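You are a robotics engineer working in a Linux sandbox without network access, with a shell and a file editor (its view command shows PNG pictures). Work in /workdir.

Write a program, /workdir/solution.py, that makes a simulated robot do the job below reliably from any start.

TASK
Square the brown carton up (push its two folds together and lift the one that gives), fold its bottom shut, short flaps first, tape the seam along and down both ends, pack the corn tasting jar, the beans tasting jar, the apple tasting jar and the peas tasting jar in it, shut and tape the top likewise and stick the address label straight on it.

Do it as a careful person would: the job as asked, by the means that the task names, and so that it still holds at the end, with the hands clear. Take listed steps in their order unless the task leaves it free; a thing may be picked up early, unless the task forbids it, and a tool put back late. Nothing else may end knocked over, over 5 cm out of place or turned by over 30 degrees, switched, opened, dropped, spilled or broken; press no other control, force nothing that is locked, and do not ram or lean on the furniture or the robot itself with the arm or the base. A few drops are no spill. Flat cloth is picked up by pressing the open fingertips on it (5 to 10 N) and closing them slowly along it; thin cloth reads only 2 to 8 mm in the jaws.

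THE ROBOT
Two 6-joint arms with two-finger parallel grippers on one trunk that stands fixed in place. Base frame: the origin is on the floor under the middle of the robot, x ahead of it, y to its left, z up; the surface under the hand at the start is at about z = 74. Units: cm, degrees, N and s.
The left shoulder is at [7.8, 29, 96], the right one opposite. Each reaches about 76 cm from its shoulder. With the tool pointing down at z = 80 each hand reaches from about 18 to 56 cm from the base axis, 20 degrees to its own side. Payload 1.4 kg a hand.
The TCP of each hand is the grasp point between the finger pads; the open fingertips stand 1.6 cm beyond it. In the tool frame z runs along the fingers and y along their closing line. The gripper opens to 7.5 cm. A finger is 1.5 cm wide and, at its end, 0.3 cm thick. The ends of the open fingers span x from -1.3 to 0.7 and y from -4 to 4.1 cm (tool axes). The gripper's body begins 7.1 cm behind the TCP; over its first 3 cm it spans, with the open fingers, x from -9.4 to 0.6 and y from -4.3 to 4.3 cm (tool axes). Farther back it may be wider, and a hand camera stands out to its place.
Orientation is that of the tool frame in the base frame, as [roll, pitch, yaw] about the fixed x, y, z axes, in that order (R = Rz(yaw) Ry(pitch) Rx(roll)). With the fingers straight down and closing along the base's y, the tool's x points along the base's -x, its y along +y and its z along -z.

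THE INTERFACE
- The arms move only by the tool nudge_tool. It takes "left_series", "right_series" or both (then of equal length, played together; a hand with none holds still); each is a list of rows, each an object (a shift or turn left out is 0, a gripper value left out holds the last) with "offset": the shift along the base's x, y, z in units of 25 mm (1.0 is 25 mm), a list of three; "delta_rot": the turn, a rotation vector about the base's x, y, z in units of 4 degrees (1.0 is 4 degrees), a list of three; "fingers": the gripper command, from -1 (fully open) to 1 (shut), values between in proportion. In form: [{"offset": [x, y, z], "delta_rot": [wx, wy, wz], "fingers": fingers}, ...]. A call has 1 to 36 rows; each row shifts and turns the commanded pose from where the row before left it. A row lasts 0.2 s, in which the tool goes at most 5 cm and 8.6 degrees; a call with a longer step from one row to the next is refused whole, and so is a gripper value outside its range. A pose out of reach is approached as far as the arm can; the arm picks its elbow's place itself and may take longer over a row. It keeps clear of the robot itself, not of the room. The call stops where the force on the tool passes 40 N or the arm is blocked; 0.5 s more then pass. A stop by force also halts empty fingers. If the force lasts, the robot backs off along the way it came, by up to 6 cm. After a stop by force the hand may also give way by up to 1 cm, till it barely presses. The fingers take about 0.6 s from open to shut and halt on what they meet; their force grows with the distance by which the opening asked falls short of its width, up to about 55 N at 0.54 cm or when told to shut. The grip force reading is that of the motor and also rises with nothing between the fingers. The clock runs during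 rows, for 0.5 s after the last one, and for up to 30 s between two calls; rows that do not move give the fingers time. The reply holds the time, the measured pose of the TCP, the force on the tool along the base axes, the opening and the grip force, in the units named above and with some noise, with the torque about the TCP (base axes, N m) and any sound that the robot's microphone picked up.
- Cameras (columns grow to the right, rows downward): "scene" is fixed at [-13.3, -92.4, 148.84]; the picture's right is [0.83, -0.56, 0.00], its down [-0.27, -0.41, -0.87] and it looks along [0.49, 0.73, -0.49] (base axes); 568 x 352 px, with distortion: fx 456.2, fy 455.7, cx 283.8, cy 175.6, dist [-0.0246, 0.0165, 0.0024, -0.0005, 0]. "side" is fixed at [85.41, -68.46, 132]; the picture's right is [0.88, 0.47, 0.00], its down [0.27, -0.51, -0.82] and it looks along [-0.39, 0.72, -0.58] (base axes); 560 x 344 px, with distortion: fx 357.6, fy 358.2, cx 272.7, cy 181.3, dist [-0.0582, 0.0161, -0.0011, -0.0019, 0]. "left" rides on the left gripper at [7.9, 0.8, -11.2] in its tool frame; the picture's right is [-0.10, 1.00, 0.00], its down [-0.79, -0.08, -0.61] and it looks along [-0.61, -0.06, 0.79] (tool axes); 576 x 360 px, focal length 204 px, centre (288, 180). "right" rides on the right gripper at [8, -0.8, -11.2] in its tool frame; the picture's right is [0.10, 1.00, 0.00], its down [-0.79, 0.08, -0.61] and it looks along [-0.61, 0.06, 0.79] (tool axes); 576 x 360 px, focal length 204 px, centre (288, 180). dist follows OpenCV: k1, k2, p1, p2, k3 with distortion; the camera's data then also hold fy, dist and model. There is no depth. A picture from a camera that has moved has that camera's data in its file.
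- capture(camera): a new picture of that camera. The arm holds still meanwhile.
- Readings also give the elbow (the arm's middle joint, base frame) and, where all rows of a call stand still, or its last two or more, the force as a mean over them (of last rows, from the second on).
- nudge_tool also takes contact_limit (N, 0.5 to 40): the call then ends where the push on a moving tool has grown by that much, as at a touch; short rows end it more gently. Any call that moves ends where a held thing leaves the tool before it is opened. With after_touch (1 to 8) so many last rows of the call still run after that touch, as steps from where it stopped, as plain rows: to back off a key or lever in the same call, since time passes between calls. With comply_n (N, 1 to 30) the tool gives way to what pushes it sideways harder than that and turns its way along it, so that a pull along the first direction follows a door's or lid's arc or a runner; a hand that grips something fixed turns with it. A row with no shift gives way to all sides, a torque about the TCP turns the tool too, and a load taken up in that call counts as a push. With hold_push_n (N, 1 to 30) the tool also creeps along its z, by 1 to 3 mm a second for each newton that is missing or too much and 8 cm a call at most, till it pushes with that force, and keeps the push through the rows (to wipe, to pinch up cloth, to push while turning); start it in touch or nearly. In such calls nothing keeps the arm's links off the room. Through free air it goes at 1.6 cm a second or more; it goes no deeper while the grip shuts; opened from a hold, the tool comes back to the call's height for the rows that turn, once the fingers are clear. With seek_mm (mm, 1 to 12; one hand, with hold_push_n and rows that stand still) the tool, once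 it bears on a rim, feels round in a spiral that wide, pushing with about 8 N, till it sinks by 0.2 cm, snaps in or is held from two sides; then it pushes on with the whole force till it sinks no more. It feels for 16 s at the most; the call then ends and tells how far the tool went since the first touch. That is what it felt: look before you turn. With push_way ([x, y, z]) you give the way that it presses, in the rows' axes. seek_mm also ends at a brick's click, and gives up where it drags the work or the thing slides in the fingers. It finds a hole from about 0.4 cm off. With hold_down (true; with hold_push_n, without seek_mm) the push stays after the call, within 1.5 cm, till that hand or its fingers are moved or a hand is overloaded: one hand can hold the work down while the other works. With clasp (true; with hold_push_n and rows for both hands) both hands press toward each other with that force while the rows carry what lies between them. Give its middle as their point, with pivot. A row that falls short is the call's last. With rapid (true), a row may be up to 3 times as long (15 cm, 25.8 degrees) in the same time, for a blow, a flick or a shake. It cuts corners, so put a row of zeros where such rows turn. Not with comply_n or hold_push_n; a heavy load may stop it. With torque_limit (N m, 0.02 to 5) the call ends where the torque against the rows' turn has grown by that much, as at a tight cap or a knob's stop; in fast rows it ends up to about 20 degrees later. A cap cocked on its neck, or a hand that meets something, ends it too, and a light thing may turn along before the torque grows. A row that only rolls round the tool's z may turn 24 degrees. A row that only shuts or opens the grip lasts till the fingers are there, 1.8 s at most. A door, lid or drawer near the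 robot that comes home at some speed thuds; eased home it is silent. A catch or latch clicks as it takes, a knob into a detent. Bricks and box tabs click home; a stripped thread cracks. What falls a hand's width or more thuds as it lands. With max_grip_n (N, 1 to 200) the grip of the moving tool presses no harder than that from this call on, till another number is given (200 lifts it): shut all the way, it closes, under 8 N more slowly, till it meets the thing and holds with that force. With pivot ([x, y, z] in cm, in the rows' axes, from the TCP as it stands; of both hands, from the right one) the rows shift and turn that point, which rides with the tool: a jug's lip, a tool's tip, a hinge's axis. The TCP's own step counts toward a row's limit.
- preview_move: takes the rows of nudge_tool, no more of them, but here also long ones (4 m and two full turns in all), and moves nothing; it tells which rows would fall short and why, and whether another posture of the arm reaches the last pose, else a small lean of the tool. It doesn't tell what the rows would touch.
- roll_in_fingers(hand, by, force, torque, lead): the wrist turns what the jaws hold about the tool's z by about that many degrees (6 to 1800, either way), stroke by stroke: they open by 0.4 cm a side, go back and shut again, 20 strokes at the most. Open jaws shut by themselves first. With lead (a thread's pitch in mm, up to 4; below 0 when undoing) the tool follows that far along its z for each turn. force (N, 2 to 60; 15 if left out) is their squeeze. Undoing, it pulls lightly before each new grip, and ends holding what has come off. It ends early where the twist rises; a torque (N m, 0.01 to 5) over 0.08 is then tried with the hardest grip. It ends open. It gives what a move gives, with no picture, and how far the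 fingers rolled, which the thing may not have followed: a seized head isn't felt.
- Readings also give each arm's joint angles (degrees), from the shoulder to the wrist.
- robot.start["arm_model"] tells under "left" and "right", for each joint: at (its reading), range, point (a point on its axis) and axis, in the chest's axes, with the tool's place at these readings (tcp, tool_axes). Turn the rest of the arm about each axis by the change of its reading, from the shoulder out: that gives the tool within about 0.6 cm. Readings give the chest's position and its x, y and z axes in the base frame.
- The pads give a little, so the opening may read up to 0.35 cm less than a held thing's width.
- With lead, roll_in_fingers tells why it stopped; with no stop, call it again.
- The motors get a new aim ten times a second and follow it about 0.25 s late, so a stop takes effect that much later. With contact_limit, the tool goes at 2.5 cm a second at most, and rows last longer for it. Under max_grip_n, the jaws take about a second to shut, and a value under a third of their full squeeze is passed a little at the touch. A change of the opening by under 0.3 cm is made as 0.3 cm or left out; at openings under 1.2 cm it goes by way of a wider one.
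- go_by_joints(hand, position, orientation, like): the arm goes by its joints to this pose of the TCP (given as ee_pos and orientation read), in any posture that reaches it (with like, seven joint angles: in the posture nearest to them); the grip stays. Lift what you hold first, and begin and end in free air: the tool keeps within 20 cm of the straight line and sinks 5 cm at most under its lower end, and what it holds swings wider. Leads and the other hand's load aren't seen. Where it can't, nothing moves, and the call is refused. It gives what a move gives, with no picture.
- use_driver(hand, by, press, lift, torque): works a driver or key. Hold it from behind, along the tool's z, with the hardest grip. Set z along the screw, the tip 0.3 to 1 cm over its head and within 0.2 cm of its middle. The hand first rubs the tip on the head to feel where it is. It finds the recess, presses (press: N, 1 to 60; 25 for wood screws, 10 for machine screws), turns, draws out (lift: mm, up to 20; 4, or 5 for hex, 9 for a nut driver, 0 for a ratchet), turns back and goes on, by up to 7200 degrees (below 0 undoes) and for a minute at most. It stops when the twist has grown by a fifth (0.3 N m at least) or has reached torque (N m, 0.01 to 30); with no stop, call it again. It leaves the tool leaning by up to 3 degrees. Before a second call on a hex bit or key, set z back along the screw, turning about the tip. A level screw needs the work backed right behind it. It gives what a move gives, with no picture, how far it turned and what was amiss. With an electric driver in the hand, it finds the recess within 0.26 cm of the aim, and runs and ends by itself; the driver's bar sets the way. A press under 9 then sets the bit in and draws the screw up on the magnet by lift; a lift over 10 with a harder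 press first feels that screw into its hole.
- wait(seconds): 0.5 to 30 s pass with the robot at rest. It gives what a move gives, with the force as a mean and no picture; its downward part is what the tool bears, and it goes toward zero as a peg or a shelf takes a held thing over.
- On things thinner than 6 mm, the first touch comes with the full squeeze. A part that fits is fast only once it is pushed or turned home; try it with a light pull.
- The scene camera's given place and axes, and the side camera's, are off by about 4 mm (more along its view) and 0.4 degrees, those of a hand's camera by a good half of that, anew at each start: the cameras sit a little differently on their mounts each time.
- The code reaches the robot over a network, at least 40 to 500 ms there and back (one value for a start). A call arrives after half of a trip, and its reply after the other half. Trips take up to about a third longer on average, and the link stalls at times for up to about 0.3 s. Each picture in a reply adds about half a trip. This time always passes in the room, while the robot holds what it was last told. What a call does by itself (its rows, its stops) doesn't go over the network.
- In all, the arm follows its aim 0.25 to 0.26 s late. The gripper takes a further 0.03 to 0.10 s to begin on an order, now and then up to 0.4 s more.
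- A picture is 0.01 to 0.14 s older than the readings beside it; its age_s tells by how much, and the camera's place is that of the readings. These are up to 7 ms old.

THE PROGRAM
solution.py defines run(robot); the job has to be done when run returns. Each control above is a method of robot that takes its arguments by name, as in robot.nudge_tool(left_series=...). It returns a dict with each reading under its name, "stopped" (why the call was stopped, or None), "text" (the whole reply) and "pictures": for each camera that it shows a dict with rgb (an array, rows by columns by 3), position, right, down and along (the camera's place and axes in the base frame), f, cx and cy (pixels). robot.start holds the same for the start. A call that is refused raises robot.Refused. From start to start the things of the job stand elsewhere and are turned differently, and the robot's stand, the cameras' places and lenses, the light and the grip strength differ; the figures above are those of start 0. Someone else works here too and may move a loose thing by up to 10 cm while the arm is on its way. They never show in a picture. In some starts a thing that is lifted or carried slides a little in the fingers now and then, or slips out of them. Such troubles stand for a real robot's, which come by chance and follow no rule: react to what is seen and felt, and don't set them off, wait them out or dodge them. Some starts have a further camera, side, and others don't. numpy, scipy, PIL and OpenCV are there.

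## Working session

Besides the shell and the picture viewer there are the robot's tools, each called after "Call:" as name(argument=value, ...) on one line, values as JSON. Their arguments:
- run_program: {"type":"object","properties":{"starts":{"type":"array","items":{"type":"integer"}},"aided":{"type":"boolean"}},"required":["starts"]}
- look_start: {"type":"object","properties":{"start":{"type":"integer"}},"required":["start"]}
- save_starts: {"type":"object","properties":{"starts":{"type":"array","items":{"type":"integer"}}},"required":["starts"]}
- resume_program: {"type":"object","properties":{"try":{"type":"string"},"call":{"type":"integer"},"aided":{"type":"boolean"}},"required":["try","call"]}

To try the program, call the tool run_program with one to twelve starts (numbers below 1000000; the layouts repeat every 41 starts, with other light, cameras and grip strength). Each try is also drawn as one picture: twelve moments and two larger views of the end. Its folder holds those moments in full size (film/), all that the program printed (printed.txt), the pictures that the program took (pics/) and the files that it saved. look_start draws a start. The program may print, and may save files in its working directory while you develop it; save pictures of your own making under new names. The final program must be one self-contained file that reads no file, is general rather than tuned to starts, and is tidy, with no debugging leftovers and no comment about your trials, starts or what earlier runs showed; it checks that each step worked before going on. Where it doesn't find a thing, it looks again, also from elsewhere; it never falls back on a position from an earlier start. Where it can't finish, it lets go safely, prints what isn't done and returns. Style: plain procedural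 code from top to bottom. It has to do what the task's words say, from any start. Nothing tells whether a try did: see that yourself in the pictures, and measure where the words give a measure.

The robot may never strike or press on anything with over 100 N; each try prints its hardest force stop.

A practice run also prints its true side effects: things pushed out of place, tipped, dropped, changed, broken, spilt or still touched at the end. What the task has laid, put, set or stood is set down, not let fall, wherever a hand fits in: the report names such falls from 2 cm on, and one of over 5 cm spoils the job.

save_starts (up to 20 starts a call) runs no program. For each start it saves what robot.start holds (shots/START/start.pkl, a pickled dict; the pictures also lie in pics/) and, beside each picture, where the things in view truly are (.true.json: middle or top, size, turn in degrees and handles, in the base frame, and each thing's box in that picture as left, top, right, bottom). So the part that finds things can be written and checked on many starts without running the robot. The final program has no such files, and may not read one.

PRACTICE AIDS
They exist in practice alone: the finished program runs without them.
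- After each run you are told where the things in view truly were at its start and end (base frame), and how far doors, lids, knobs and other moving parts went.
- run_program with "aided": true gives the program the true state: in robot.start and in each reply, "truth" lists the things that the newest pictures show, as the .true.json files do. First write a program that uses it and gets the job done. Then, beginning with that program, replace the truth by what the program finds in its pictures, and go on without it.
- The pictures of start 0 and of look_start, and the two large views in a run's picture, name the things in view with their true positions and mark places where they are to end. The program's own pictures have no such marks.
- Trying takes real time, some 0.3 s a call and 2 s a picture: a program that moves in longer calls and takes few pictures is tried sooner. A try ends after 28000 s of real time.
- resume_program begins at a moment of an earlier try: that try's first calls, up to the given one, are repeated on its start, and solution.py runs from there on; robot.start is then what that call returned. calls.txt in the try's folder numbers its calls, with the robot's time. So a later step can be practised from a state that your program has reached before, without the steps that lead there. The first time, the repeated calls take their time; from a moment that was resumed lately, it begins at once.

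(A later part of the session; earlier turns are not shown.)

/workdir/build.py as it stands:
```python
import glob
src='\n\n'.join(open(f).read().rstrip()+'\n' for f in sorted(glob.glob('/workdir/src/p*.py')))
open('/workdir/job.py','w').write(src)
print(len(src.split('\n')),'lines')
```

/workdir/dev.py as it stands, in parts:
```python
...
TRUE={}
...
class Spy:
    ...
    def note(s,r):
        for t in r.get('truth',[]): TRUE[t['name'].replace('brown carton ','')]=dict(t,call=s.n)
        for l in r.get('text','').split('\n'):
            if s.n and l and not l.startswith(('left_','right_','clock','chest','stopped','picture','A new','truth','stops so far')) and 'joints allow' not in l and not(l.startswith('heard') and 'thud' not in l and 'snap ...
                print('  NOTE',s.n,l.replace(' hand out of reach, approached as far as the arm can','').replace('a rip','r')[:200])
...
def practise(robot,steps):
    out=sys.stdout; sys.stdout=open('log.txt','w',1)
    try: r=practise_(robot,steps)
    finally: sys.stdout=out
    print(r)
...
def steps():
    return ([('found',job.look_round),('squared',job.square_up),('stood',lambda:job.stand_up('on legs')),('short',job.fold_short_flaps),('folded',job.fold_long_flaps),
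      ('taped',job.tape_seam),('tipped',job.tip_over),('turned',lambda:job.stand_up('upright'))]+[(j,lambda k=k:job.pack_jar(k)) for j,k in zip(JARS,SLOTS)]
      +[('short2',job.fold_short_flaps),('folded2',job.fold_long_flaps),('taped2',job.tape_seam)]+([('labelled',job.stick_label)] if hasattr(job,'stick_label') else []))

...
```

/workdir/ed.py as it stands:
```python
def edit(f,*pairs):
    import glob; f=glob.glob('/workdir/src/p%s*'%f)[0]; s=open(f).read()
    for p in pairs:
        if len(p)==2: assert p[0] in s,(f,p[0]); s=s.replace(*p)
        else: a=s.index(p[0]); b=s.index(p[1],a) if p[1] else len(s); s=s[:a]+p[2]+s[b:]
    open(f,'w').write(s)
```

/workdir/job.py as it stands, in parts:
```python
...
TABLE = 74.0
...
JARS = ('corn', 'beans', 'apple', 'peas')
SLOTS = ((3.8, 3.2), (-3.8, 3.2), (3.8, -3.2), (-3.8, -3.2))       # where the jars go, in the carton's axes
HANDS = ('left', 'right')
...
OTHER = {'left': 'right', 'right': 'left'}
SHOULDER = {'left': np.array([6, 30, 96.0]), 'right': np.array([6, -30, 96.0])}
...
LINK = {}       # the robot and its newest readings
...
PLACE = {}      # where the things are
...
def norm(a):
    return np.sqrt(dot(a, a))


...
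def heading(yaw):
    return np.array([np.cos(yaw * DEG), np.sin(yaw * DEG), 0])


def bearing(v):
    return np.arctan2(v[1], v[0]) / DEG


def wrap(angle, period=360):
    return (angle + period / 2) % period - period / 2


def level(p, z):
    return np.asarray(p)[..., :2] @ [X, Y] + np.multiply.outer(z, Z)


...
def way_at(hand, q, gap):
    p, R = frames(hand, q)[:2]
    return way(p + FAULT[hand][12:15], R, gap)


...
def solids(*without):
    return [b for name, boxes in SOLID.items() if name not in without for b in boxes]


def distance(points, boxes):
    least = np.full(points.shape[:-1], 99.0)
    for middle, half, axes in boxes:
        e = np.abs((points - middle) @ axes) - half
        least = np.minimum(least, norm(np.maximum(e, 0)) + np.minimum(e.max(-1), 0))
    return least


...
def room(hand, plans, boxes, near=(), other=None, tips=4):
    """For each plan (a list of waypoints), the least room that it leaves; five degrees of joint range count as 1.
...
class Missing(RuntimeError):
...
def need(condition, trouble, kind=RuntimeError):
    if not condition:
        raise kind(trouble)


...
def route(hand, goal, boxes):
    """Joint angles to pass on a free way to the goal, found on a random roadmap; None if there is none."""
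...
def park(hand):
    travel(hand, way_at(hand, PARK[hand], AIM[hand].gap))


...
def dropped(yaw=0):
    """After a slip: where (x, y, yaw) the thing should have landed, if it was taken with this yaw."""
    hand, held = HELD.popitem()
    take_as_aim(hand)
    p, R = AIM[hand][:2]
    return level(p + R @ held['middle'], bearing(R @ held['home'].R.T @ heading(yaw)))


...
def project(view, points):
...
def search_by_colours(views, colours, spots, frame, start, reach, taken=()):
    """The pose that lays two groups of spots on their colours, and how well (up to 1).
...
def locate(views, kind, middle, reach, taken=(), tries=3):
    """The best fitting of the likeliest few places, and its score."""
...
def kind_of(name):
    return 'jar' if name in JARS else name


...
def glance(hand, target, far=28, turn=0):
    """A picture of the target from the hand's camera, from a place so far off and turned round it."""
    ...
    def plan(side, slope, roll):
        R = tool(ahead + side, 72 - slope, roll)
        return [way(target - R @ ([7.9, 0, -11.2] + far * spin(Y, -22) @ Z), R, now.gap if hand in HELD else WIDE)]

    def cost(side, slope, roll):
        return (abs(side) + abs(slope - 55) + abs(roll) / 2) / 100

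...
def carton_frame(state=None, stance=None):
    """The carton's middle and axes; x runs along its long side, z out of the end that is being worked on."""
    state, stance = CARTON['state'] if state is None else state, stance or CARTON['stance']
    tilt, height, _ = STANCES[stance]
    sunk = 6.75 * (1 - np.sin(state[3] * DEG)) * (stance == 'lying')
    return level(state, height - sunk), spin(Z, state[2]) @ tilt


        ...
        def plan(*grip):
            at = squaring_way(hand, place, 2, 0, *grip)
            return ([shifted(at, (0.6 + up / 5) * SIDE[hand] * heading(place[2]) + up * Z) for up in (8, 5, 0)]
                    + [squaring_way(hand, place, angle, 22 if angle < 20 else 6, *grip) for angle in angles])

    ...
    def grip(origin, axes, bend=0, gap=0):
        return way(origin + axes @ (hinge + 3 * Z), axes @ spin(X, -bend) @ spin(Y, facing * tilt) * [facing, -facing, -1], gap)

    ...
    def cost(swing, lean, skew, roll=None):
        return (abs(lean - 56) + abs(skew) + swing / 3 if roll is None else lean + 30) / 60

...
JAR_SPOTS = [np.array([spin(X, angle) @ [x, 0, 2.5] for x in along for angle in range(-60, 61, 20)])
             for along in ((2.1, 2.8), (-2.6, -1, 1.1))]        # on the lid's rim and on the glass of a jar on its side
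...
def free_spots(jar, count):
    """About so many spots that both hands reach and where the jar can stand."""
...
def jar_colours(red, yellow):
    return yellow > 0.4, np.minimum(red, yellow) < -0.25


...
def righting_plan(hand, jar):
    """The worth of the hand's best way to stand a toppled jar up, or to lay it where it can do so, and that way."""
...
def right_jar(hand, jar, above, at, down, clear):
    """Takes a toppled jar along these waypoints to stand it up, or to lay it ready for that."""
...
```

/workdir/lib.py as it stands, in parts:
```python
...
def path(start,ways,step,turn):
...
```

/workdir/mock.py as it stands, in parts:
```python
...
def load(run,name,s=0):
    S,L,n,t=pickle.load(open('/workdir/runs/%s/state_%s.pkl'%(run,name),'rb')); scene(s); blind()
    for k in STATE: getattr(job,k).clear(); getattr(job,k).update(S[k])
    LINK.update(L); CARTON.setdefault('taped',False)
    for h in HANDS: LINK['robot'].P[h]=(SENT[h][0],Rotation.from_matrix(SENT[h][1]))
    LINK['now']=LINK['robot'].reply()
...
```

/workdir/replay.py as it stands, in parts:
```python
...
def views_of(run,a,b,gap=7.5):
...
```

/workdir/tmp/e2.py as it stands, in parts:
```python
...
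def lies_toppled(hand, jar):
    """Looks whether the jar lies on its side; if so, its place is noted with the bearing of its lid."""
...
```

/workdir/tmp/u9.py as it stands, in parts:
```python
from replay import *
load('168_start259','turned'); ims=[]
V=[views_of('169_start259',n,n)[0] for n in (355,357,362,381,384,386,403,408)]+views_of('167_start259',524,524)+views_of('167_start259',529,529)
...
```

View /workdir/tmp/a.png

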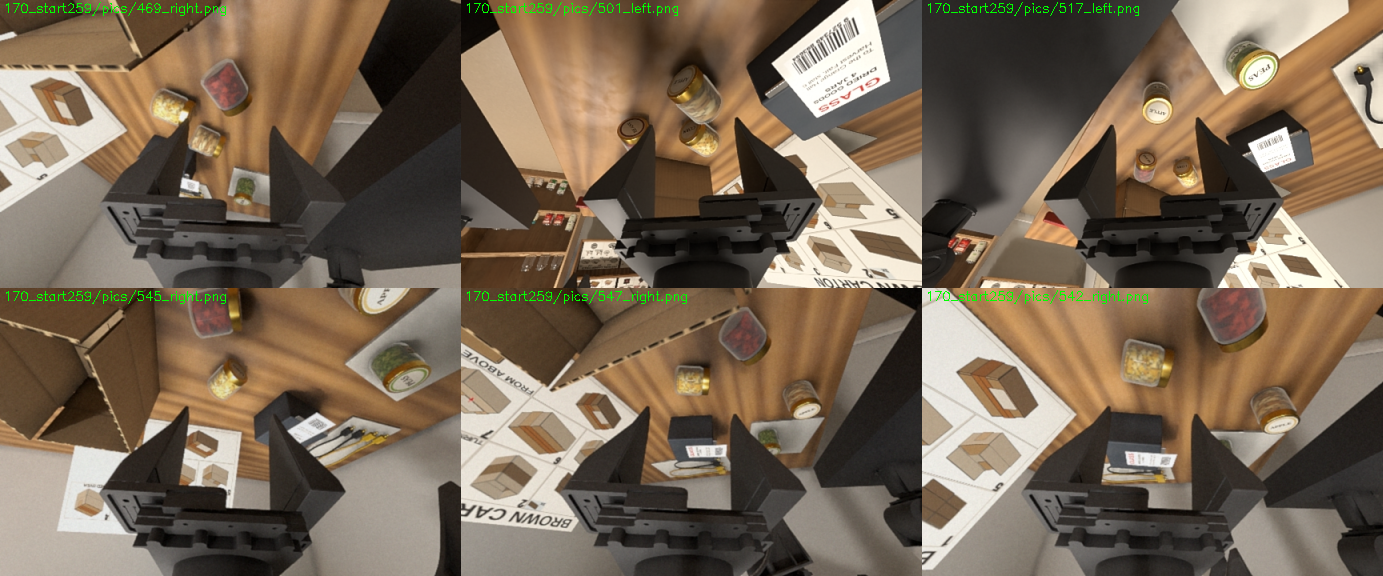

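```bash
cd /workdir && cat > tmp/u10.py <<'E'
from replay import *
import time
T={'corn':(44.1,3.7,160),'beans':(34.2,-1.9,122),'apple':(39.1,10.4,155),'peas':(30.8,.9,29)}
ims=[]
for run,jar,N,st in [('169','corn',(355,357),0),('169','corn',(360,362),0),('170','corn',(492,494),0),('170','corn',(472,476),0),('169','beans',(379,381),0),('169','beans',(384,386),0),('170','beans',(414,417,419),0),('169','apple',(403,405),0),('170','apple',(446,448),0),('170','apple',(446,448,450,452),0),('167','peas',(527,531,529,533),0),('167','peas',(514,515,519),(30,0,0)),('169','peas',(360,384),(29.9,26.5,0)),('170','apple',(464,494,490),(24.4,13,0)),('170','peas',(464,492),(29.9,26.5,0))]:
    load('168_start259','turned'); V=[views_of(run+'_start259',n,n)[0] for n in N]; t=time.time(); true=np.array(st or T[jar],float)
    f=lambda near,reach:search_by_colours(V,jar_colours,JAR_SPOTS,toppled_frame,near,reach,solids('table','board',jar))
    p,s=f(true+(2,-2,100),8); q,s2=f(true+(1,1,100),1.5); u,s3=locate(V,'jar',true*[1,1,0],4); print(jar,'up' if st else 'lying',p.round(1),'%.2f'%s,q.round(1),'%.2f'%s2,'edges',u.round(1)[:2],'%.2f'%s3,true)
    if run=='170' and jar=='corn' or run=='167' and not st:
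      for v in V[:2]:
        l,r,y=np.moveaxis(v['tone']-LINK['wood'][v['camera']],-1,0); a,b=jar_colours(r,y); im=v['rgb'][...,::-1].copy(); m=im//2; m[b]=(255,0,0); m[a]=(0,255,255)
        c=project(v,level(true,76.6)).astype(int); cut=lambda im:cv2.resize(cv2.getRectSubPix(im,(100,100),(int(c[0]),int(c[1]))),None,fx=2,fy=2); ims.append(np.r_[cut(im),cut(m)])
cv2.imwrite('tmp/a.png',np.concatenate(ims,1))
E
./py tmp/u10.py; grep -n -A6 "^def on_table" src/*.py
```

```text
corn lying [ 43.1   4.1 159.5] 0.79 [ 43.1   4.1 159.8] 0.79 edges [43.1  4.1] 0.35 [ 44.1   3.7 160. ]
corn lying [ 43.2   3.4 156.4] 0.76 [ 43.2   3.4 156.2] 0.76 edges [42.9  2.8] 0.36 [ 44.1   3.7 160. ]
corn lying [ 47.2  40.6 172.3] 0.75 [ 43.    3.2 159.3] 0.68 edges [42.4  2.3] 0.34 [ 44.1   3.7 160. ]
corn lying [ 77.3  -6.9 356.4] 0.50 [ 42.9   2.9 159.3] 0.54 edges [43.   1.5] 0.32 [ 44.1   3.7 160. ]
beans lying [ 33.2  -1.4 121.8] 0.77 [ 33.2  -1.4 121.9] 0.77 edges [32.5 -1. ] 0.37 [ 34.2  -1.9 122. ]
beans lying [ 33.5  -1.8 127.8] 0.76 [ 33.5  -1.7 128.3] 0.76 edges [33.4 -2.9] 0.37 [ 34.2  -1.9 122. ]
beans lying [ 33.3  -1.7 127.9] 0.75 [ 33.3  -1.8 488.3] 0.76 edges [32.7 -3.4] 0.41 [ 34.2  -1.9 122. ]
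apple lying [ 38.1  10.7 154.4] 0.76 [ 38.1  10.7 154.3] 0.76 edges [37.5 10.5] 0.31 [ 39.1  10.4 155. ]
apple lying [ 37.8  10.9 155.9] 0.65 [ 37.8  10.9 155.9] 0.65 edges [41.9  6.3] 0.27 [ 39.1  10.4 155. ]
apple lying [ 37.8  11.  156.3] 0.71 [ 37.8  11.  156. ] 0.71 edges [37.5 10.9] 0.30 [ 39.1  10.4 155. ]
peas lying [30.5  1.1 23.8] 0.64 [30.5  1.1 24.2] 0.64 edges [29.7  0. ] 0.36 [30.8  0.9 29. ]
peas up [  8.8  14.2 238. ] 0.50 [ 25.1  -1.6 233.9] 0.51 edges [25.2 -1.7] 0.63 [30.  0.  0.]
peas up [26.2 25.7 11.1] 0.76 [26.2 25.7 10.5] 0.76 edges [29.6 27.6] 0.41 [29.9 26.5  0. ]
apple up [ 22.8  16.9 -75.7] 0.55 [ 22.8  16.9 283.5] 0.55 edges [23.6 13.7] 0.42 [24.4 13.   0. ]
peas up [25.7 25.6  1.6] 0.69 [ 25.7  25.7 360.9] 0.70 edges [29.5 26.7] 0.51 [29.9 26.5  0. ]
src/p4_find.py:281:def on_table(points):
src/p4_find.py-282-    """How far the points lie behind the table's front edge."""
src/p4_find.py-283-    return (points - level(PLACE['corner'], 0)) @ heading(PLACE['corner'][2])
src/p4_find.py-284-
src/p4_find.py-285-
src/p4_find.py-286-def glance(hand, target, far=28, turn=0):
src/p4_find.py-287-    """A picture of the target from the hand's camera, from a place so far off and turned round it."""
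```

View /workdir/tmp/a.png

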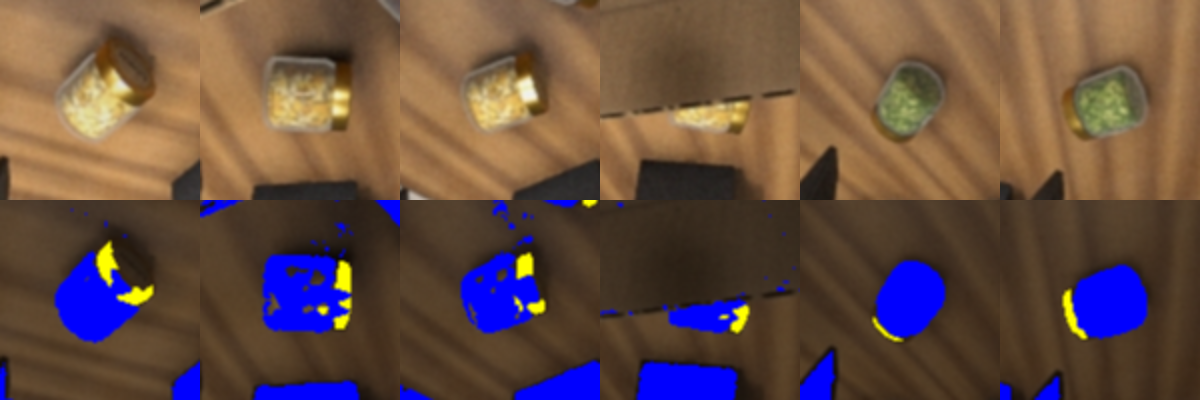

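```bash
cd /workdir && python3 - <<'E'
from ed import edit
edit('4',("need(turn is not None, 'the %s is lost from sight' % kind, Missing)","need(turn is not None, 'the %s is lost from sight' % kind)"),
("        scores -= distance(level(poses, TABLE + 3), taken) < 1.5\n","        scores -= (distance(level(poses, TABLE + 3), taken) < 1.5) | (norm(level(poses - start, 0)) > 2.5 * reach)\n"),
('''def look_again(name, hand):''','''def other_jars(name):
    """Where jars other than this one may stand."""
    origin, axes = carton_frame()
    return [PLACE[jar] for jar in JARS if jar != name and jar in PLACE] + [origin + axes @ level(s, 0) for s in SLOTS]


def look_again(name, hand):'''),
('''    kind, before, taken = kind_of(name), PLACE[name], []
''','''    kind, before, taken = kind_of(name), PLACE[name], other_jars(name) if name in JARS else []
'''),
('''    if kind == 'jar':
        origin, axes = carton_frame()
        taken = [PLACE[jar] for jar in JARS if jar != name and jar in PLACE] + [origin + axes @ level(s, 0) for s in SLOTS]
''',''))
edit('9',('def see_toppled_jar','def righting_plan','''def lies_toppled(hand, jar):
    """Looks whether the jar lies on its side; if so, its place is noted with the bearing of its lid."""
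    place, views = PLACE[jar], []
    for far, reach, sure in ((32, 7, 0.52), (22, 1.5, 0.56)):
        views += [glance(hand, level(place, TABLE + 3), far, turn) for turn in (-25, 25)]
        place, score = search_by_colours(views, jar_colours, JAR_SPOTS, toppled_frame, place, reach,
                                         solids('table', 'board', jar))
        if score < sure or locate(views[-2:], 'jar', PLACE[jar], 13, other_jars(jar))[1] > 0.43:
            return False
    note(jar, place)
    return True


'''),
('def regain_jar','def slot_ways','''def regain_jar(hand, jar):
    """Finds a jar that has fallen, and stands it up if it has toppled."""
    for _ in range(5):
        if not lies_toppled(hand, jar):
            break
        _, hand, ways = max(righting_plan(hand, jar) for hand in HANDS)
        try:
            right_jar(hand, jar, *ways)
        except Slip:
            note(jar, dropped())
    else:
        need(False, 'the %s jar cannot be stood up again' % jar)
    glance(hand, level(PLACE[jar], TABLE + 4))
    look_again(jar, hand)


'''))
E
python3 build.py
cat > solution.py <<'F'
import sys,os; sys.path.insert(0,'/workdir'); os.environ['FROM']='169_start259'
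from dev import *
def spy():
    s0,r0,l0,c0,o0=job.lies_toppled,job.right_jar,job.look_again,job.search_by_colours,job.locate
    def T(j): t=TRUE[j+' tasting jar']; return [t.get(k) for k in('centre','yaw','tilt','call')]
    def s(h,j):
        x=s0(h,j); print('toppled',x,LINK['robot'].n,j,PLACE[j],T(j)); return x
    def r(h,j,*w):
        print('right',LINK['robot'].n,h,j,w[1].p,w[1].R[:,2],w[2].p,w[2].R[:,2]); r0(h,j,*w)
    def l(j,h):
        x=l0(j,h); print('standing',LINK['robot'].n,j,PLACE[j],T(j)); return x
    def c(*a):
        x=c0(*a); print('  colours',x[0].round(1),'%.2f'%x[1]); return x
    def o(v,*a):
        x=o0(v,*a); len(v)>1 and print('  edges',x[0].round(1),'%.2f'%x[1]); return x
    job.lies_toppled,job.right_jar,job.look_again,job.search_by_colours,job.locate=s,r,l,c,o
def run(robot):
    spy()
    practise(robot,steps()[:8]+[('lapple',None)]+[('r'+j,lambda j=j,h=h:(park(OTHER[h]),regain_jar(h,j))) for j,h in (('beans','right'),('apple','left'),('corn','right'),('peas','left'))]+steps()[8:12])
F
cp solution.py tmp/sol171.py
```

```text
2580 lines
```

Call:
resume_program(try="169_start259", call=411, aided=true)

```text
start 259: the program ran to its end; ended at 756 s after 42 calls; force stops 0; side effects: none; picture: runs/171_start259/film.png
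truly, at the start (base frame, cm): brown carton middle [32.4, 1.0, 74.2], turned -92.0 degrees; corn tasting jar middle [22.3, 36.4, 77.9], turned -96.0 degrees; brown carton inside top [28.4, 1.1, 81.1], turned -92.0 degrees; beans tasting jar middle [21.3, 27.4, 77.9], turned -96.0 degrees; apple tasting jar middle [30.9, 35.4, 77.9], turned -96.0 degrees; peas tasting jar middle [29.9, 26.5, 77.9], turned -96.0 degrees; address label middle [45.7, 21.6, 81.5], turned -101.0 degrees; brown carton left bottom flap middle [24.9, 4.0, 74.8], turned to 0.0 degrees (shut 90.0, open 0.0); brown carton front bottom flap middle [24.4, 1.3, 74.2], turned to 0.0 degrees (shut 90.0, open 0.0); brown carton left wall middle [32.5, 3.7, 74.8], turned to 2.0 degrees (shut 90.0, open 0.0); tasting jar board middle [26.1, 31.4, 74.4], turned -96.0 degrees; brown carton back bottom flap middle [23.9, -12.2, 75.0], turned to 0.0 degrees (shut 90.0, open 0.0); brown carton back wall middle [31.9, -12.5, 75.0], turned to 178.0 degrees (shut 90.0, open 0.0); brown carton left top flap middle [40.1, 3.4, 74.8], turned to 0.0 degrees (shut 90.0, open 0.0); brown carton front top flap middle [40.4, 0.7, 74.2], turned to 0.0 degrees (shut 90.0, open 0.0); black hose plug middle [46.6, 38.8, 75.6], turned -31.0 degrees
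truly, at the end (base frame, cm): brown carton middle [46.1, -23.7, 78.7], turned -175.0 degrees; corn tasting jar middle [43.9, 3.2, 76.5], turned -110.0 degrees; brown carton inside top [45.5, -16.8, 74.8], turned -175.0 degrees; beans tasting jar middle [22.8, 1.9, 77.1], turned -136.0 degrees; apple tasting jar middle [38.7, 10.6, 76.6], turned -113.0 degrees; peas tasting jar middle [29.9, 26.5, 77.9], turned -96.0 degrees; address label middle [45.7, 21.6, 81.5], turned -101.0 degrees; brown carton front top flap middle [46.1, -23.7, 86.7], turned to -0.5 degrees (shut 90.0, open 0.0); red tape gun middle [40.2, -44.2, 76.9], turned -4.0 degrees; tasting jar board middle [26.1, 31.4, 74.4], turned -96.0 degrees; brown carton right top flap middle [35.8, -17.6, 86.4], turned to -1.1 degrees (shut 90.0, open 0.0); label feeder middle [49.0, 21.0, 77.7], turned -101.0 degrees; black hose plug middle [46.6, 38.8, 75.6], turned -31.0 degrees; brown carton right wall middle [35.9, -17.6, 78.7], turned to 89.8 degrees (shut 90.0, open 0.0); black hose plug middle [46.2, 42.5, 75.6], turned 42.0 degrees; yellow hose plug middle [45.9, 46.3, 75.6], turned -8.0 degrees
truly, parts that move: brown carton left bottom flap turns from 90 (shut) to 0 (open) degrees: 0 at the start, 0 to 89.9 on the way, 89.9 at the end; brown carton front bottom flap turns from 90 (shut) to 0 (open) degrees: 0 at the start, 0 to 90.2 on the way, 90.2 at the end; brown carton left wall turns from 90 (shut) to 0 (open) degrees: 2 at the start, 2 to 2 on the way, 2 at the end; brown carton back bottom flap turns from 90 (shut) to 0 (open) degrees: 0 at the start, 0 to 90.2 on the way, 90.2 at the end; brown carton back wall turns from 90 (shut) to 0 (open) degrees: 178 at the start, 90.2 to 178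 on the way, 90.2 at the end; brown carton left top flap turns from 90 (shut) to 0 (open) degrees: 0 at the start, 0 to 1.3 on the way, 1.3 at the end; brown carton front top flap turns from 90 (shut) to 0 (open) degrees: 0 at the start, -0.5 to 0 on the way, -0.5 at the end; brown carton back top flap turns from 90 (shut) to 0 (open) degrees: 1.3 at the start, 1.3 to 1.3 on the way, 1.3 at the end
FAILED rapple n448 RuntimeError('the right hand finds no free way') regain_jar:2367 right_jar:2347 travel:443
```

```bash
cd /workdir && cat runs/171_start259/log.txt | cut -c1-200
```

```text
  colours [ 33.3  -1.7 124. ] 0.72
  edges [33.2 -2.8  0. ] 0.37
  colours [ 33.4  -1.7 125.5] 0.78
  edges [33.2 -2.4  0. ] 0.39
toppled True 420 beans [ 33.37  -1.68 125.47] [[34.2, -1.9, 76.6], -148.0, 90, 420]
right 420 left beans [33.37 -1.68 76.6 ] [ 0.43 -0.61 -0.67] [21.   2.  77.4] [-0.53 -0.05 -0.85]
  colours [18.9  2.2 54. ] 0.63
  edges [22.2  1.9  0. ] 0.44
toppled False 434 beans [21.  2.  0.] [[22.8, 1.9, 77.1], -136.0, 0, 434]
standing 437 beans [22.27  2.06  0.  ] [[22.8, 1.9, 77.1], -136.0, 0, 437]
== rbeans n438 t733
  colours [  37.8   11.  -203.5] 0.67
  edges [38.1 11.5  0. ] 0.27
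  colours [  37.8   11.  -203.7] 0.70
  edges [51.2  7.3  0. ] 0.19
toppled True 447 apple [  37.77   10.98 -203.72] [[38.7, 10.6, 76.6], -113.0, 90, 447]
right 447 right apple [37.77 10.98 76.6 ] [ 0.51 -0.22 -0.83] [21.  10.  77.4] [-0.66  0.29 -0.69]
FAILED rapple n448 RuntimeError('the right hand finds no free way') regain_jar:2367 right_jar:2347 travel:443
== failed n449 t755
end n453 t755 est 45.1 -16.5 y4 s90 3 2 1 -1 | true d0.5 -0.3 0.0 r0 0 0 s89 ? ? -1 0
```

```bash
cd /workdir && cat > tmp/u10.py <<'E'
from replay import *
T={'corn':(44.1,3.7,160),'beans':(34.2,-1.9,122),'apple':(39.1,10.4,155),'peas':(30.8,.9,29)}
ringat=lambda r,z:np.array([r*heading(a)+z*Z for a in range(0,360,30)])
S=[[ringat(2.3,3.5),ringat(1.2,3.6)],[ringat(2.4,3.0),ringat(1.2,3.6)],[ringat(2.5,2.6),ringat(1.3,3.6)]]
for run,jar,N,st in [('169','corn',(355,357),0),('170','corn',(492,494),0),('169','beans',(379,381),0),('171','beans',(414,416,418,420),0),('169','apple',(403,405),0),('170','apple',(446,448),0),('170','apple',(446,448,450,452),0),('167','peas',(527,531,529,533),0),('167','peas',(514,515),(25.2,-1.7,0)),('169','peas',(360,384),(29.9,26.5,0)),('170','apple',(464,494,490),(24.4,13,0)),('170','peas',(464,492),(29.9,26.5,0)),('171','beans',(432,434),(22.8,1.9,0))]:
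    load('168_start259','turned'); V=[views_of(run+'_start259',n,n)[0] for n in N]; true=np.array(st or T[jar],float)
    f=lambda spots:search_by_colours(V,jar_colours,spots,toppled_frame,true+(2,-2,100),7,solids('table','board',jar))
    print(jar,'up' if st else 'lying',*['%s %.2f'%((p-true).round(1)[:2],s) for p,s in map(f,[JAR_SPOTS]+S)])
load('171_start259','rbeans'); note('apple',[37.77,10.98,-203.7])
for h in HANDS:
    w,_,ways=righting_plan(h,'apple'); print(h,w,[x.p for x in ways],[room(h,[[x]],solids('table','apple'),near=[SOLID['table']],other=[way_at(OTHER[h],PARK[OTHER[h]],WIDE)]) for x in ways])
print(free_spots('apple',12),len(free_spots('apple',1000)))
E
./py tmp/u10.py
```

```text
corn lying [-1.   0.4] 0.79 [-1.9  0.7] 0.54 [-1.2  1. ] 0.54 [-1.   0.9] 0.55
corn lying [-1.2 -0.6] 0.68 [-1.9 -1.9] 0.52 [-1.8 -1.7] 0.54 [-1.8 -1.6] 0.55
beans lying [-1.   0.5] 0.77 [-2.4  1.1] 0.52 [-1.7  1.1] 0.56 [-1.4  0.8] 0.58
beans lying [-0.8  0.2] 0.77 [-1.4 -0.5] 0.55 [-1.4 -0.4] 0.56 [-1.4 -0.5] 0.55
apple lying [-1.   0.2] 0.76 [-1.7  0.4] 0.55 [-1.3  0.2] 0.56 [-1.4  0.2] 0.55
apple lying [-1.3  0.5] 0.65 [18.9  2.7] 0.50 [18.9  2.6] 0.50 [18.9  2.7] 0.50
apple lying [-1.3  0.6] 0.71 [18.8  2.7] 0.50 [18.9  2.6] 0.50 [18.8  2.7] 0.50
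peas lying [-0.3  0.2] 0.64 [-0.7 -0.7] 0.54 [-0.5 -0.6] 0.53 [-0.6 -0.6] 0.50
peas up [-14.   4.] 0.50 [-0.2 -0.3] 0.64 [-0. -0.] 0.64 [0.1 0.2] 0.63
peas up [-3.7 -0.8] 0.76 [-0.3  0.1] 0.64 [-0.2  0.8] 0.67 [-0.1  1.6] 0.66
apple up [-1.6  3.9] 0.55 [-0.5  0.3] 0.60 [-0.5  0.7] 0.62 [-0.8  1.2] 0.59
peas up [-4.2 -0.8] 0.70 [-0.6  0. ] 0.64 [-0.4  0.5] 0.62 [-0.2  0.9] 0.59
beans up [-3.9  0.2] 0.63 [-0.8  0.6] 0.59 [-0.7  0.1] 0.59 [-0.7 -0.3] 0.58
left 1.264483587944093 [array([33.01, 13.07, 83.28]), array([37.77, 10.98, 76.6 ]), array([21. , 10. , 77.4]), array([23.91,  8.72, 84.49])] [array([1.45]), array([1.28]), array([1.26]), array([1.65])]
right 1.2999235998177159 [array([34.19, 12.55, 84.4 ]), array([37.77, 10.98, 76.6 ]), array([21. , 10. , 77.4]), array([24.95,  8.27, 83.57])] [array([1.3]), array([2.19]), array([1.46]), array([1.44])]
[[ 21.  10.  76.]
 [ 23.  -8.  76.]
 [ 25. -12.  76.]
 [ 27. -14.  76.]
 [ 27.  14.  76.]
 [ 29.  -2.  76.]
 [ 31. -16.  76.]
 [ 31.   8.  76.]
 [ 33.   6.  76.]
 [ 35.   6.  76.]
 [ 37.   8.  76.]] 97
```

```bash
cd /workdir && python3 - <<'E'
from ed import edit
edit('9',('''        if score < sure or locate(views[-2:], 'jar', PLACE[jar], 13, other_jars(jar))[1] > 0.43:
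            return False
''','''        lid, upright = locate(views[-2:], 'jar', PLACE[jar], 13, other_jars(jar))
        if score < sure or upright > (0.35 if norm(level(lid - place, 0)) > 2.5 else 0.46):
            return False
'''),
('''        return abs(turn) / 900 + (not grip[2])
''','''        flip, _, pitch = grip
        return (abs(turn) + abs(wrap(lid + flip - bearing(PLACE[jar] - SHOULDER[hand])))) / 900 + (not pitch)
'''),
('''    return min(least, 1.5) - cost(*best), hand, plan(*best)[:4]
''','''    ways = plan(*best)[:4]
    return min(least, 1.5) - cost(*best) - 9 * (route(hand, ways[0], solids()) is None), hand, ways
'''),
('''        _, hand, ways = max(''','''        park(hand)
        _, hand, ways = max('''))
E
python3 build.py
```

```text
2584 lines
```

Call:
resume_program(try="169_start259", call=411, aided=true)

```text
start 259: the program ran to its end; ended at 1078 s after 253 calls; force stops 0; side effects: none; picture: runs/172_start259/film.png
truly, at the start (base frame, cm): brown carton middle [32.4, 1.0, 74.2], turned -92.0 degrees; corn tasting jar middle [22.3, 36.4, 77.9], turned -96.0 degrees; brown carton inside top [28.4, 1.1, 81.1], turned -92.0 degrees; beans tasting jar middle [21.3, 27.4, 77.9], turned -96.0 degrees; apple tasting jar middle [30.9, 35.4, 77.9], turned -96.0 degrees; peas tasting jar middle [29.9, 26.5, 77.9], turned -96.0 degrees; address label middle [45.7, 21.6, 81.5], turned -101.0 degrees; brown carton left bottom flap middle [24.9, 4.0, 74.8], turned to 0.0 degrees (shut 90.0, open 0.0); brown carton front bottom flap middle [24.4, 1.3, 74.2], turned to 0.0 degrees (shut 90.0, open 0.0); brown carton left wall middle [32.5, 3.7, 74.8], turned to 2.0 degrees (shut 90.0, open 0.0); tasting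 jar board middle [26.1, 31.4, 74.4], turned -96.0 degrees; brown carton back bottom flap middle [23.9, -12.2, 75.0], turned to 0.0 degrees (shut 90.0, open 0.0); brown carton back wall middle [31.9, -12.5, 75.0], turned to 178.0 degrees (shut 90.0, open 0.0); brown carton left top flap middle [40.1, 3.4, 74.8], turned to 0.0 degrees (shut 90.0, open 0.0); brown carton front top flap middle [40.4, 0.7, 74.2], turned to 0.0 degrees (shut 90.0, open 0.0); black hose plug middle [46.6, 38.8, 75.6], turned -31.0 degrees
truly, at the end (base frame, cm): brown carton middle [45.4, -23.9, 78.7], turned -177.0 degrees; corn tasting jar middle [48.6, -13.8, 77.8], turned -53.0 degrees; brown carton inside top [45.0, -17.0, 74.8], turned -177.0 degrees; beans tasting jar middle [40.8, -14.2, 77.8], turned 59.0 degrees; apple tasting jar middle [48.4, -20.1, 77.8], turned -61.0 degrees; peas tasting jar middle [40.9, -20.4, 77.8], turned -109.0 degrees; address label middle [45.7, 21.6, 81.5], turned -101.0 degrees; brown carton right top flap middle [35.2, -17.6, 86.4], turned to -1.5 degrees (shut 90.0, open 0.0); brown carton back top flap middle [44.6, -10.2, 86.7], turned to 1.3 degrees (shut 90.0, open 0.0); brown carton front top flap middle [45.4, -24.0, 86.7], turned to -0.5 degrees (shut 90.0, open 0.0); brown carton left top flap middle [54.6, -16.5, 86.4], turned to 0.9 degrees (shut 90.0, open 0.0); brown carton right wall middle [35.3, -17.6, 78.7], turned to 89.8 degrees (shut 90.0, open 0.0); brown carton back wall middle [44.6, -10.1, 78.7], turned to 90.2 degrees (shut 90.0, open 0.0); brown carton right bottom flap middle [38.8, -17.4, 74.6], turned to 89.8 degrees (shut 90.0, open 0.0); brown carton left wall middle [54.7, -16.5, 78.7], turned to 89.8 degrees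 (shut 90.0, open 0.0); brown carton back bottom flap middle [44.8, -13.5, 74.2], turned to 90.2 degrees (shut 90.0, open 0.0)
truly, parts that move: brown carton left bottom flap turns from 90 (shut) to 0 (open) degrees: 0 at the start, 0 to 89.9 on the way, 89.8 at the end; brown carton front bottom flap turns from 90 (shut) to 0 (open) degrees: 0 at the start, 0 to 90.2 on the way, 90.2 at the end; brown carton left wall turns from 90 (shut) to 0 (open) degrees: 2 at the start, 2 to 89.8 on the way, 89.8 at the end; brown carton back bottom flap turns from 90 (shut) to 0 (open) degrees: 0 at the start, 0 to 90.2 on the way, 90.2 at the end; brown carton back wall turns from 90 (shut) to 0 (open) degrees: 178 at the start, 90.2 to 178 on the way, 90.2 at the end; brown carton left top flap turns from 90 (shut) to 0 (open) degrees: 0 at the start, 0 to 1.3 on the way, 0.9 at the end; brown carton front top flap turns from 90 (shut) to 0 (open) degrees: 0 at the start, -0.5 to 0 on the way, -0.5 at the end; brown carton back top flap turns from 90 (shut) to 0 (open) degrees: 1.3 at the start, 1.3 to 1.3 on the way, 1.3 at the end
done
```

```bash
cd /workdir && cat runs/172_start259/log.txt | cut -c1-170
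```

```text
  colours [  33.4   -1.7 -235.7] 0.72
  edges [33.2 -2.8  0. ] 0.37
  colours [  33.4   -1.7 -234.4] 0.78
  edges [33.1 -2.4  0. ] 0.38
toppled True 420 beans [  33.41   -1.65 -234.39] [[34.2, -1.9, 76.6], -148.0, 90, 420]
right 421 left beans [33.41 -1.65 76.6 ] [ 0.43 -0.6  -0.67] [21.   2.  77.4] [-0.53 -0.05 -0.85]
  colours [19.8  0.8 66.5] 0.62
  edges [22.2  1.   0. ] 0.45
  colours [ 19.1   3.8 -35.1] 0.59
  edges [22.3  1.2  0. ] 0.52
toppled False 439 beans [21.  2.  0.] [[22.9, 1.0, 77.1], -143.0, 0, 439]
standing 442 beans [22.19  1.12  0.  ] [[22.9, 1.0, 77.1], -143.0, 0, 442]
== rbeans n443 t745
  colours [  37.8   11.  -203.2] 0.66
  edges [37.  12.8  0. ] 0.28
  colours [  37.8   11.  -203. ] 0.70
  edges [50.7  4.1  0. ] 0.18
toppled True 452 apple [  37.77   11.03 -202.96] [[38.7, 10.6, 76.6], -113.0, 90, 452]
right 453 left apple [37.77 11.03 76.6 ] [ 0.68 -0.29 -0.67] [21.   8.  77.4] [-0.53 -0.06 -0.85]
  colours [20.   7.8 65.1] 0.62
  edges [22.1  7.9  0. ] 0.42
  colours [17.9  9.6 -1.1] 0.61
  edges [22.1  8.   0. ] 0.51
toppled False 471 apple [21.  8.  0.] [[22.6, 7.9, 77.1], -117.0, 0, 471]
standing 474 apple [21.99  7.97  0.  ] [[22.6, 7.9, 77.1], -117.0, 0, 474]
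== rapple n475 t800
  colours [ 43.    3.1 159.1] 0.67
  edges [56.5 -0.7  0. ] 0.22
  colours [ 43.1   3.  159. ] 0.69
  edges [55.5 -2.2  0. ] 0.18
toppled True 484 corn [ 43.08   3.03 159.  ] [[43.9, 3.2, 76.5], -110.0, 90, 484]
right 485 left corn [43.08  3.03 76.6 ] [ 0.69 -0.27 -0.67] [21.  16.  77.4] [-0.49  0.19 -0.85]
  colours [ 25.3  27.4 -41.1] 0.59
  edges [21.8 15.   0. ] 0.45
toppled False 499 corn [21. 16.  0.] [[22.3, 14.9, 77.1], -126.0, 0, 499]
standing 502 corn [21.86 15.14  0.  ] [[22.3, 14.9, 77.1], -126.0, 0, 502]
== rcorn n503 t847
  colours [ 25.5  28.1 -44.8] 0.67
  edges [29.6 26.8  0. ] 0.46
toppled False 508 peas [29.36 26.96 -0.  ] [[29.9, 26.5, 77.9], -96.0, 0, 508]
standing 511 peas [29.48 26.84 -0.  ] [[29.9, 26.5, 77.9], -96.0, 0, 511]
== rpeas n512 t856
standing 515 corn [21.75 15.17  0.  ] [[22.3, 14.9, 77.1], -126.0, 0, 515]
standing 529 corn [23.3  -8.25  0.  ] [[23.7, -8.7, 77.1], 125.0, 0, 529]
standing 538 corn [ 26.08 -13.63   0.  ] [[26.4, -14.1, 77.1], 132.0, 0, 538]
standing 541 corn [ 26.04 -13.8    0.  ] [[26.4, -14.1, 77.1], 132.0, 0, 541]
see 0.40 n552 t912 est 45.1 -16.5 y4 s91 2 3 -5 -1 | true d0.4 -0.3 0.0 r0 0 0 s89 1 1 -1 0
see 0.40 n561 t927 est 45.0 -16.4 y4 s89 -1 2 -1 -1 | true d0.5 -0.3 0.0 r0 0 0 s89 1 1 -1 0
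== corn n562 t930
standing 565 beans [22.11  0.48  0.  ] [[22.7, 0.1, 77.1], -143.0, 0, 565]
standing 566 beans [22.11  0.48  0.  ] [[22.7, 0.1, 77.1], -143.0, 0, 566]
standing 580 beans [23.09 -7.98  0.  ] [[23.5, -8.5, 77.1], -163.0, 0, 580]
see 0.41 n591 t972 est 45.0 -16.5 y4 s90 -1 2 -1 -1 | true d0.5 -0.2 0.0 r0 0 1 s89 1 1 -1 0
see 0.40 n600 t986 est 44.8 -16.7 y3 s90 1 2 -2 -1 | true d0.5 -0.3 0.0 r0 0 0 s89 1 1 -2 0
== beans n601 t988
standing 604 apple [21.86  7.13  0.  ] [[22.0, 6.7, 77.1], -118.0, 0, 604]
standing 605 apple [21.86  7.13  0.  ] [[22.0, 6.7, 77.1], -118.0, 0, 605]
see 0.42 n616 t1004 est 44.7 -16.7 y3 s91 1 1 -1 -2 | true d0.6 -0.3 0.0 r0 0 0 s89 1 1 -2 0
see 0.41 n625 t1019 est 44.8 -16.6 y3 s90 1 3 1 -3 | true d0.5 -0.4 0.0 r0 0 0 s89 1 1 -2 0
== apple n626 t1021
standing 629 peas [29.47 26.75 -0.  ] [[29.9, 26.5, 77.9], -96.0, 0, 629]
standing 643 peas [25.1   2.02  0.  ] [[25.6, 1.5, 77.1], -144.0, 0, 643]
see 0.42 n654 t1061 est 44.8 -16.7 y3 s91 2 2 1 -1 | true d0.5 -0.3 0.0 r0 0 0 s89 1 1 -2 0
see 0.40 n663 t1075 est 44.5 -16.6 y3 s90 1 4 -2 -2 | true d0.5 -0.4 0.0 r0 0 0 s89 1 1 -2 0
== peas n664 t1077
```

```bash
cd /workdir && cat src/p2_see.py | sed -n 1,84p; sed -n 250,365p src/p8_tape.py
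```

```text
# ---------------------------------------------------------------- pictures

CUBE = np.array(list(product((-1, 1), repeat=3)))


def aim_views(views):
    """Sets where each picture was truly taken from."""
    for camera, fault in FAULT.items():
        own = [v for v in views if v['camera'] == camera]
        p, R, mount = np.zeros((len(own), 3)), [np.eye(3)] * len(own), fault
        if own and camera in HANDS:
            q, give = np.array([v['joints'] for v in own]).swapaxes(0, 1)
            p, R = frames(camera, q + misreading(camera, q, fault) - give)[:2]
            p, mount = p + fault[12:15], fault[6:12]
        turn = Rotation.from_rotvec(mount[:3], degrees=True).as_matrix()
        for v, origin, axes in zip(own, p, R):
            v['at'], v['axes'] = origin + axes @ (v['mount'][0] + mount[3:]), axes @ turn @ v['mount'][1]


def project(view, points):
    d = (points - view['at']) @ view['axes']
    x, y = np.moveaxis(d[..., :2] / np.maximum(d[..., 2:], 0.3), -1, 0)
    if view['dist'].any():
        k1, k2, p1, p2, k3 = view['dist']
        r = np.minimum(x * x + y * y, 1.5)
        s = 1 + r * (k1 + r * (k2 + r * k3))
        x, y = x * s + 2 * p1 * x * y + p2 * (r + 2 * x * x), y * s + p1 * (r + 2 * y * y) + 2 * p2 * x * y
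    return np.stack([x, y], -1) * view['focus'] + view['centre']


def depth(view, points):
    return (points - view['at']) @ view['axes'][:, 2]


def sample(image, pixels):
    flat = pixels.astype(np.float32).reshape(len(pixels), -1, 2)
    return cv2.remap(image, flat, None, cv2.INTER_LINEAR).reshape(pixels.shape[:-1] + image.shape[2:])


def arm_hulls(hand):
    """Sets of points whose hulls cover the arm and what it holds."""
    p, R, _, joints = frames(hand, true_joints(hand))
    half = reading(hand, 'grip_width') / 2
    finger = np.array([(0.8, -0.2, 1.8), (0.8, 0.5, 1.8), (-1.5, -0.2, 1.8), (-1.5, 0.6, 1.8), (0.8, -0.2, -7.1),
                       (0.8, 3.1, -7.1), (-9.4, -0.2, -6.5), (-9.4, 3.1, -7.1)]) + half * Y
    parts = [finger, finger * [1, -1, 1], CUBE * [5.1, max(half + 3, 4.5), 0.6] - [4.3, 0, 7.6],
             CUBE * [5.1, 4.5, 2] - [4.3, 0, 10], CUBE * [3.6, 3.6, 4.5] - [4.4, 0, 16],
             CUBE * [5, 2.4, 2] + [5.5, 0, -11.5]]
    if hand in HELD:
        balls = HELD[hand]['balls']
        parts.append((balls[:, None, :3] + 0.8 * CUBE * balls[:, None, 3:4]).reshape(-1, 3))
    links = [np.concatenate([a + 3.4 * CUBE, b + 3.4 * CUBE]) for a, b in zip(joints[1:4], joints[2:5])]
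    return [hull + FAULT[hand][12:15] for hull in [p + part @ R.T for part in parts] + links]


def look(camera):
    """Takes a picture. Its tone holds the logarithms of brightness, of red over green and of green over blue."""
    picture = LINK['robot'].capture(camera=camera)['pictures'][camera]
    at = np.array(picture['position'], float)
    axes = Rotation.from_matrix(np.c_[picture['right'], picture['down'], picture['along']]).as_matrix()
    red, green, blue = cv2.split(np.log(cv2.GaussianBlur(picture['rgb'].astype(np.float32), (0, 0), 0.6) + 12))
    view = {'camera': camera, 'rgb': picture['rgb'], 'mount': (at, axes),
            'focus': np.array([picture['f'], picture.get('fy', picture['f'])]),
            'centre': np.array([picture['cx'], picture['cy']]) - 0.5,
            'dist': np.array(picture.get('dist', np.zeros(5)), float),
            'tone': cv2.merge([green, 3 * (red - green), 1.5 * (green - blue)]),
            'clear': np.full(red.shape, 999, np.float32)}
    if camera in HANDS:
        p, R = read_pose(camera)
        q = joints_for(camera, p, R)[0]
        view['mount'] = (at - p) @ R, R.T @ axes
        view['joints'] = q, q + misreading(camera, q, FAULT[camera]) - true_joints(camera)
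    aim_views([view])
    for hull in arm_hulls('left') + arm_hulls('right'):
        ahead = depth(view, hull)
        if ahead.min() > 0.3:
            outline = cv2.convexHull(np.clip(project(view, hull), -9000, 9000).astype(np.int32))
            covered = cv2.fillConvexPoly(np.zeros(red.shape, np.uint8), outline, 1) > 0
            view['clear'][covered] = np.minimum(view['clear'][covered], ahead.mean())
    return view


def fixed_views():
    return [look(camera) for camera in ('scene', 'side') if camera in LINK['cameras']]
    points = origin + (np.linspace(start, end, 6)[:, None] + np.outer([-0.6, 0, 0.6, -5.6, -4.8, 4.8, 5.6], Y)) @ axes.T
    shown = np.full(6, np.nan)
    for view in views:
        pixels = project(view, points)
        seen = (sample(view['clear'], pixels) > 990) & (unit(view['at'] - points) @ axes @ out > 0.2)
        orange = sample(view['tone'], pixels)[..., 1:].sum(-1)
        if seen[:, 3:].sum() > 3:
            shown = np.fmax(shown, np.where(seen, orange, np.nan)[:, :3].min(1) - np.median(orange[:, 3:][seen[:, 3:]]))
    return shown


def seam_is_taped():
    """Whether the tape shows along the top and down the near end; the far end is heard to stick."""
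    views = []
    for back, turn in ((9.85, -15), (0, 15), (5, -45)):
        views += [glance('right', carton_top() - back * heading(CARTON['state'][2]), 22, turn)] + fixed_views()
        see_carton('right', 0.7, 0, views)
        shown = np.r_[tape_shown(views, -8 * X, 8 * X, Z), tape_shown(views, (-9.85, 0, -1.2), (-9.85, 0, -3), -X)]
        if (shown > 0.5).all():
            break
    return not (shown < 0.5).any()


def taping_place():
    """The right wrist only gets round both ends of the carton if that stands just so."""
    radius, turn = (43.5, -20.5) if CARTON['stance'] == 'on legs' else (44.3, -14.5)
    return clear_place(radius, 30, turn, carton_top() * Z + [(14.3, 0, -3.5), (18.2, 0, 5.5), (1.5, 8.8, -4)])


def fallen_frame(pose):
    """The frame of a gun that touches the table; the pose is its x, y, yaw, pitch and roll."""
    axes = spin(Z, pose[..., 2]) @ spin(Y, -pose[..., 3]) @ spin(X, pose[..., 4])
    lowest = (axes[..., 2, :] @ GUN_HULL.T).min(-1, keepdims=True)
    return np.concatenate([pose[..., :2] - 76.9 * axes[..., :2, 2], TABLE - lowest], -1), axes


def gun_colours(red, yellow):
    return (red - yellow > 0.7) & (red > np.maximum(0.2, 3 * yellow)), np.minimum(red + yellow, 3 * yellow) > 0.6


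def search_fallen_gun(views, rest):
    return search_by_colours(views, gun_colours, (RED_SPOTS, ORANGE_SPOTS), fallen_frame, np.r_[PLACE['gun'], rest], 14)


def find_fallen_gun():
    """The pose in which the gun has come to rest."""
    middle, views = level(PLACE['gun'], TABLE + 3), []
    SOLID['gun'] = [box(middle, (18, 18, 8))]
    for turn, lead in ((0, np.inf), (35, 1.12), (-35, 1.06), (70, 1.03), (-70, 1)):
        views += [glance('right', middle, 34, turn)] + fixed_views()
        *_, (_, second), (pose, best) = sorted((search_fallen_gun(views, rest) for rest in GUN_RESTS),
                                               key=lambda result: result[1])
        pose, score = fit(views, lambda x: placed(KINDS['gun'].shape, *fallen_frame(x)), pose, [0.4, 0.4, 2, 2, 2])
        middle = level(np.clip(pose[:3], PLACE['gun'] - 9, PLACE['gun'] + 9), TABLE + 3)
        if best > lead * max(0.19, second) and score > 0.25:
            note('gun', level(pose, wrap(pose[2])))
            return pose
    need(False, 'the fallen tape gun is not found')


def turn_gun_over(pose, pitch, rolled):
    """Takes the fallen gun by its handle and sets it down near its place, pitched and rolled so."""
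    def plan(lean, *offset):
        at = way(origin + axes @ [-6.8, -1.85, 76.6] - 0.3 * Z, tool(pose[2], lean), 4.9 + abs(axes[2, 1]))
        there, turn = fallen_frame(np.r_[PLACE['gun home'] + offset, pitch, rolled])
        down = way(there + turn @ axes.T @ (at.p - origin), turn @ axes.T @ at.R, 0)
        return [shifted(at, 9 * Z), at, shifted(down, 8 * Z), down, shifted(down, Z - 6 * down.R[:, 2], at.gap)]

    (origin, axes), options = fallen_frame(pose), product(range(20, 51, 10), (-12, -6, 0), (-6, 0, 6), range(-60, 61, 20))
    above, at, over, down, clear = plan(*choose('right', plan, options, solids('gun', 'table'),
                                                lambda lean, x, y, yaw: (abs(x) + abs(y) + abs(yaw) / 5) / 60)[0])
    travel('right', above)
    if lift_gun(above, at, origin, axes):
        travel('right', over, step=3)
        go('right', shifted(down, 1.5 * Z), step=1.5)
        go('right', down, step=0.35)
        del HELD['right']
        PLACE['gun'] = down.p
        release('right', clear)


def regain_gun():
    """After a slip: takes the left hand off the carton, and picks the gun up if it has fallen."""
    if 'right' in HELD and reading('right', 'grip_width') < 1.4:
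        PLACE['gun'] = dropped()
    if AIM['left'].push.any():
        go('left', shifted(AIM['left'], 6.5 * Z), step=1.2)
    if not CARTON['taped']:
        note_carton(folded([LEFT, RIGHT], 55))
    park('left')
    for _ in range(6):
        if 'right' in HELD:
            return
        pose = find_fallen_gun()
        if pose[4] > 135:
            turn_gun_over(pose, 22, -103)
        elif abs(pose[4]) > 45:
            turn_gun_over(pose, 0, 22 * np.sign(pose[4]))
        else:
            take_gun()
    need(False, 'the fallen tape gun is not picked up')


def tape_seam():
    for _ in range(6):
        try:
            if 'gun home' in PLACE:
                regain_gun()
            else:
                shift_carton(taping_place())
                take_gun()
                run_tape()
            put_gun_back()
        except Slip:
            continue
        if CARTON['taped']:
```

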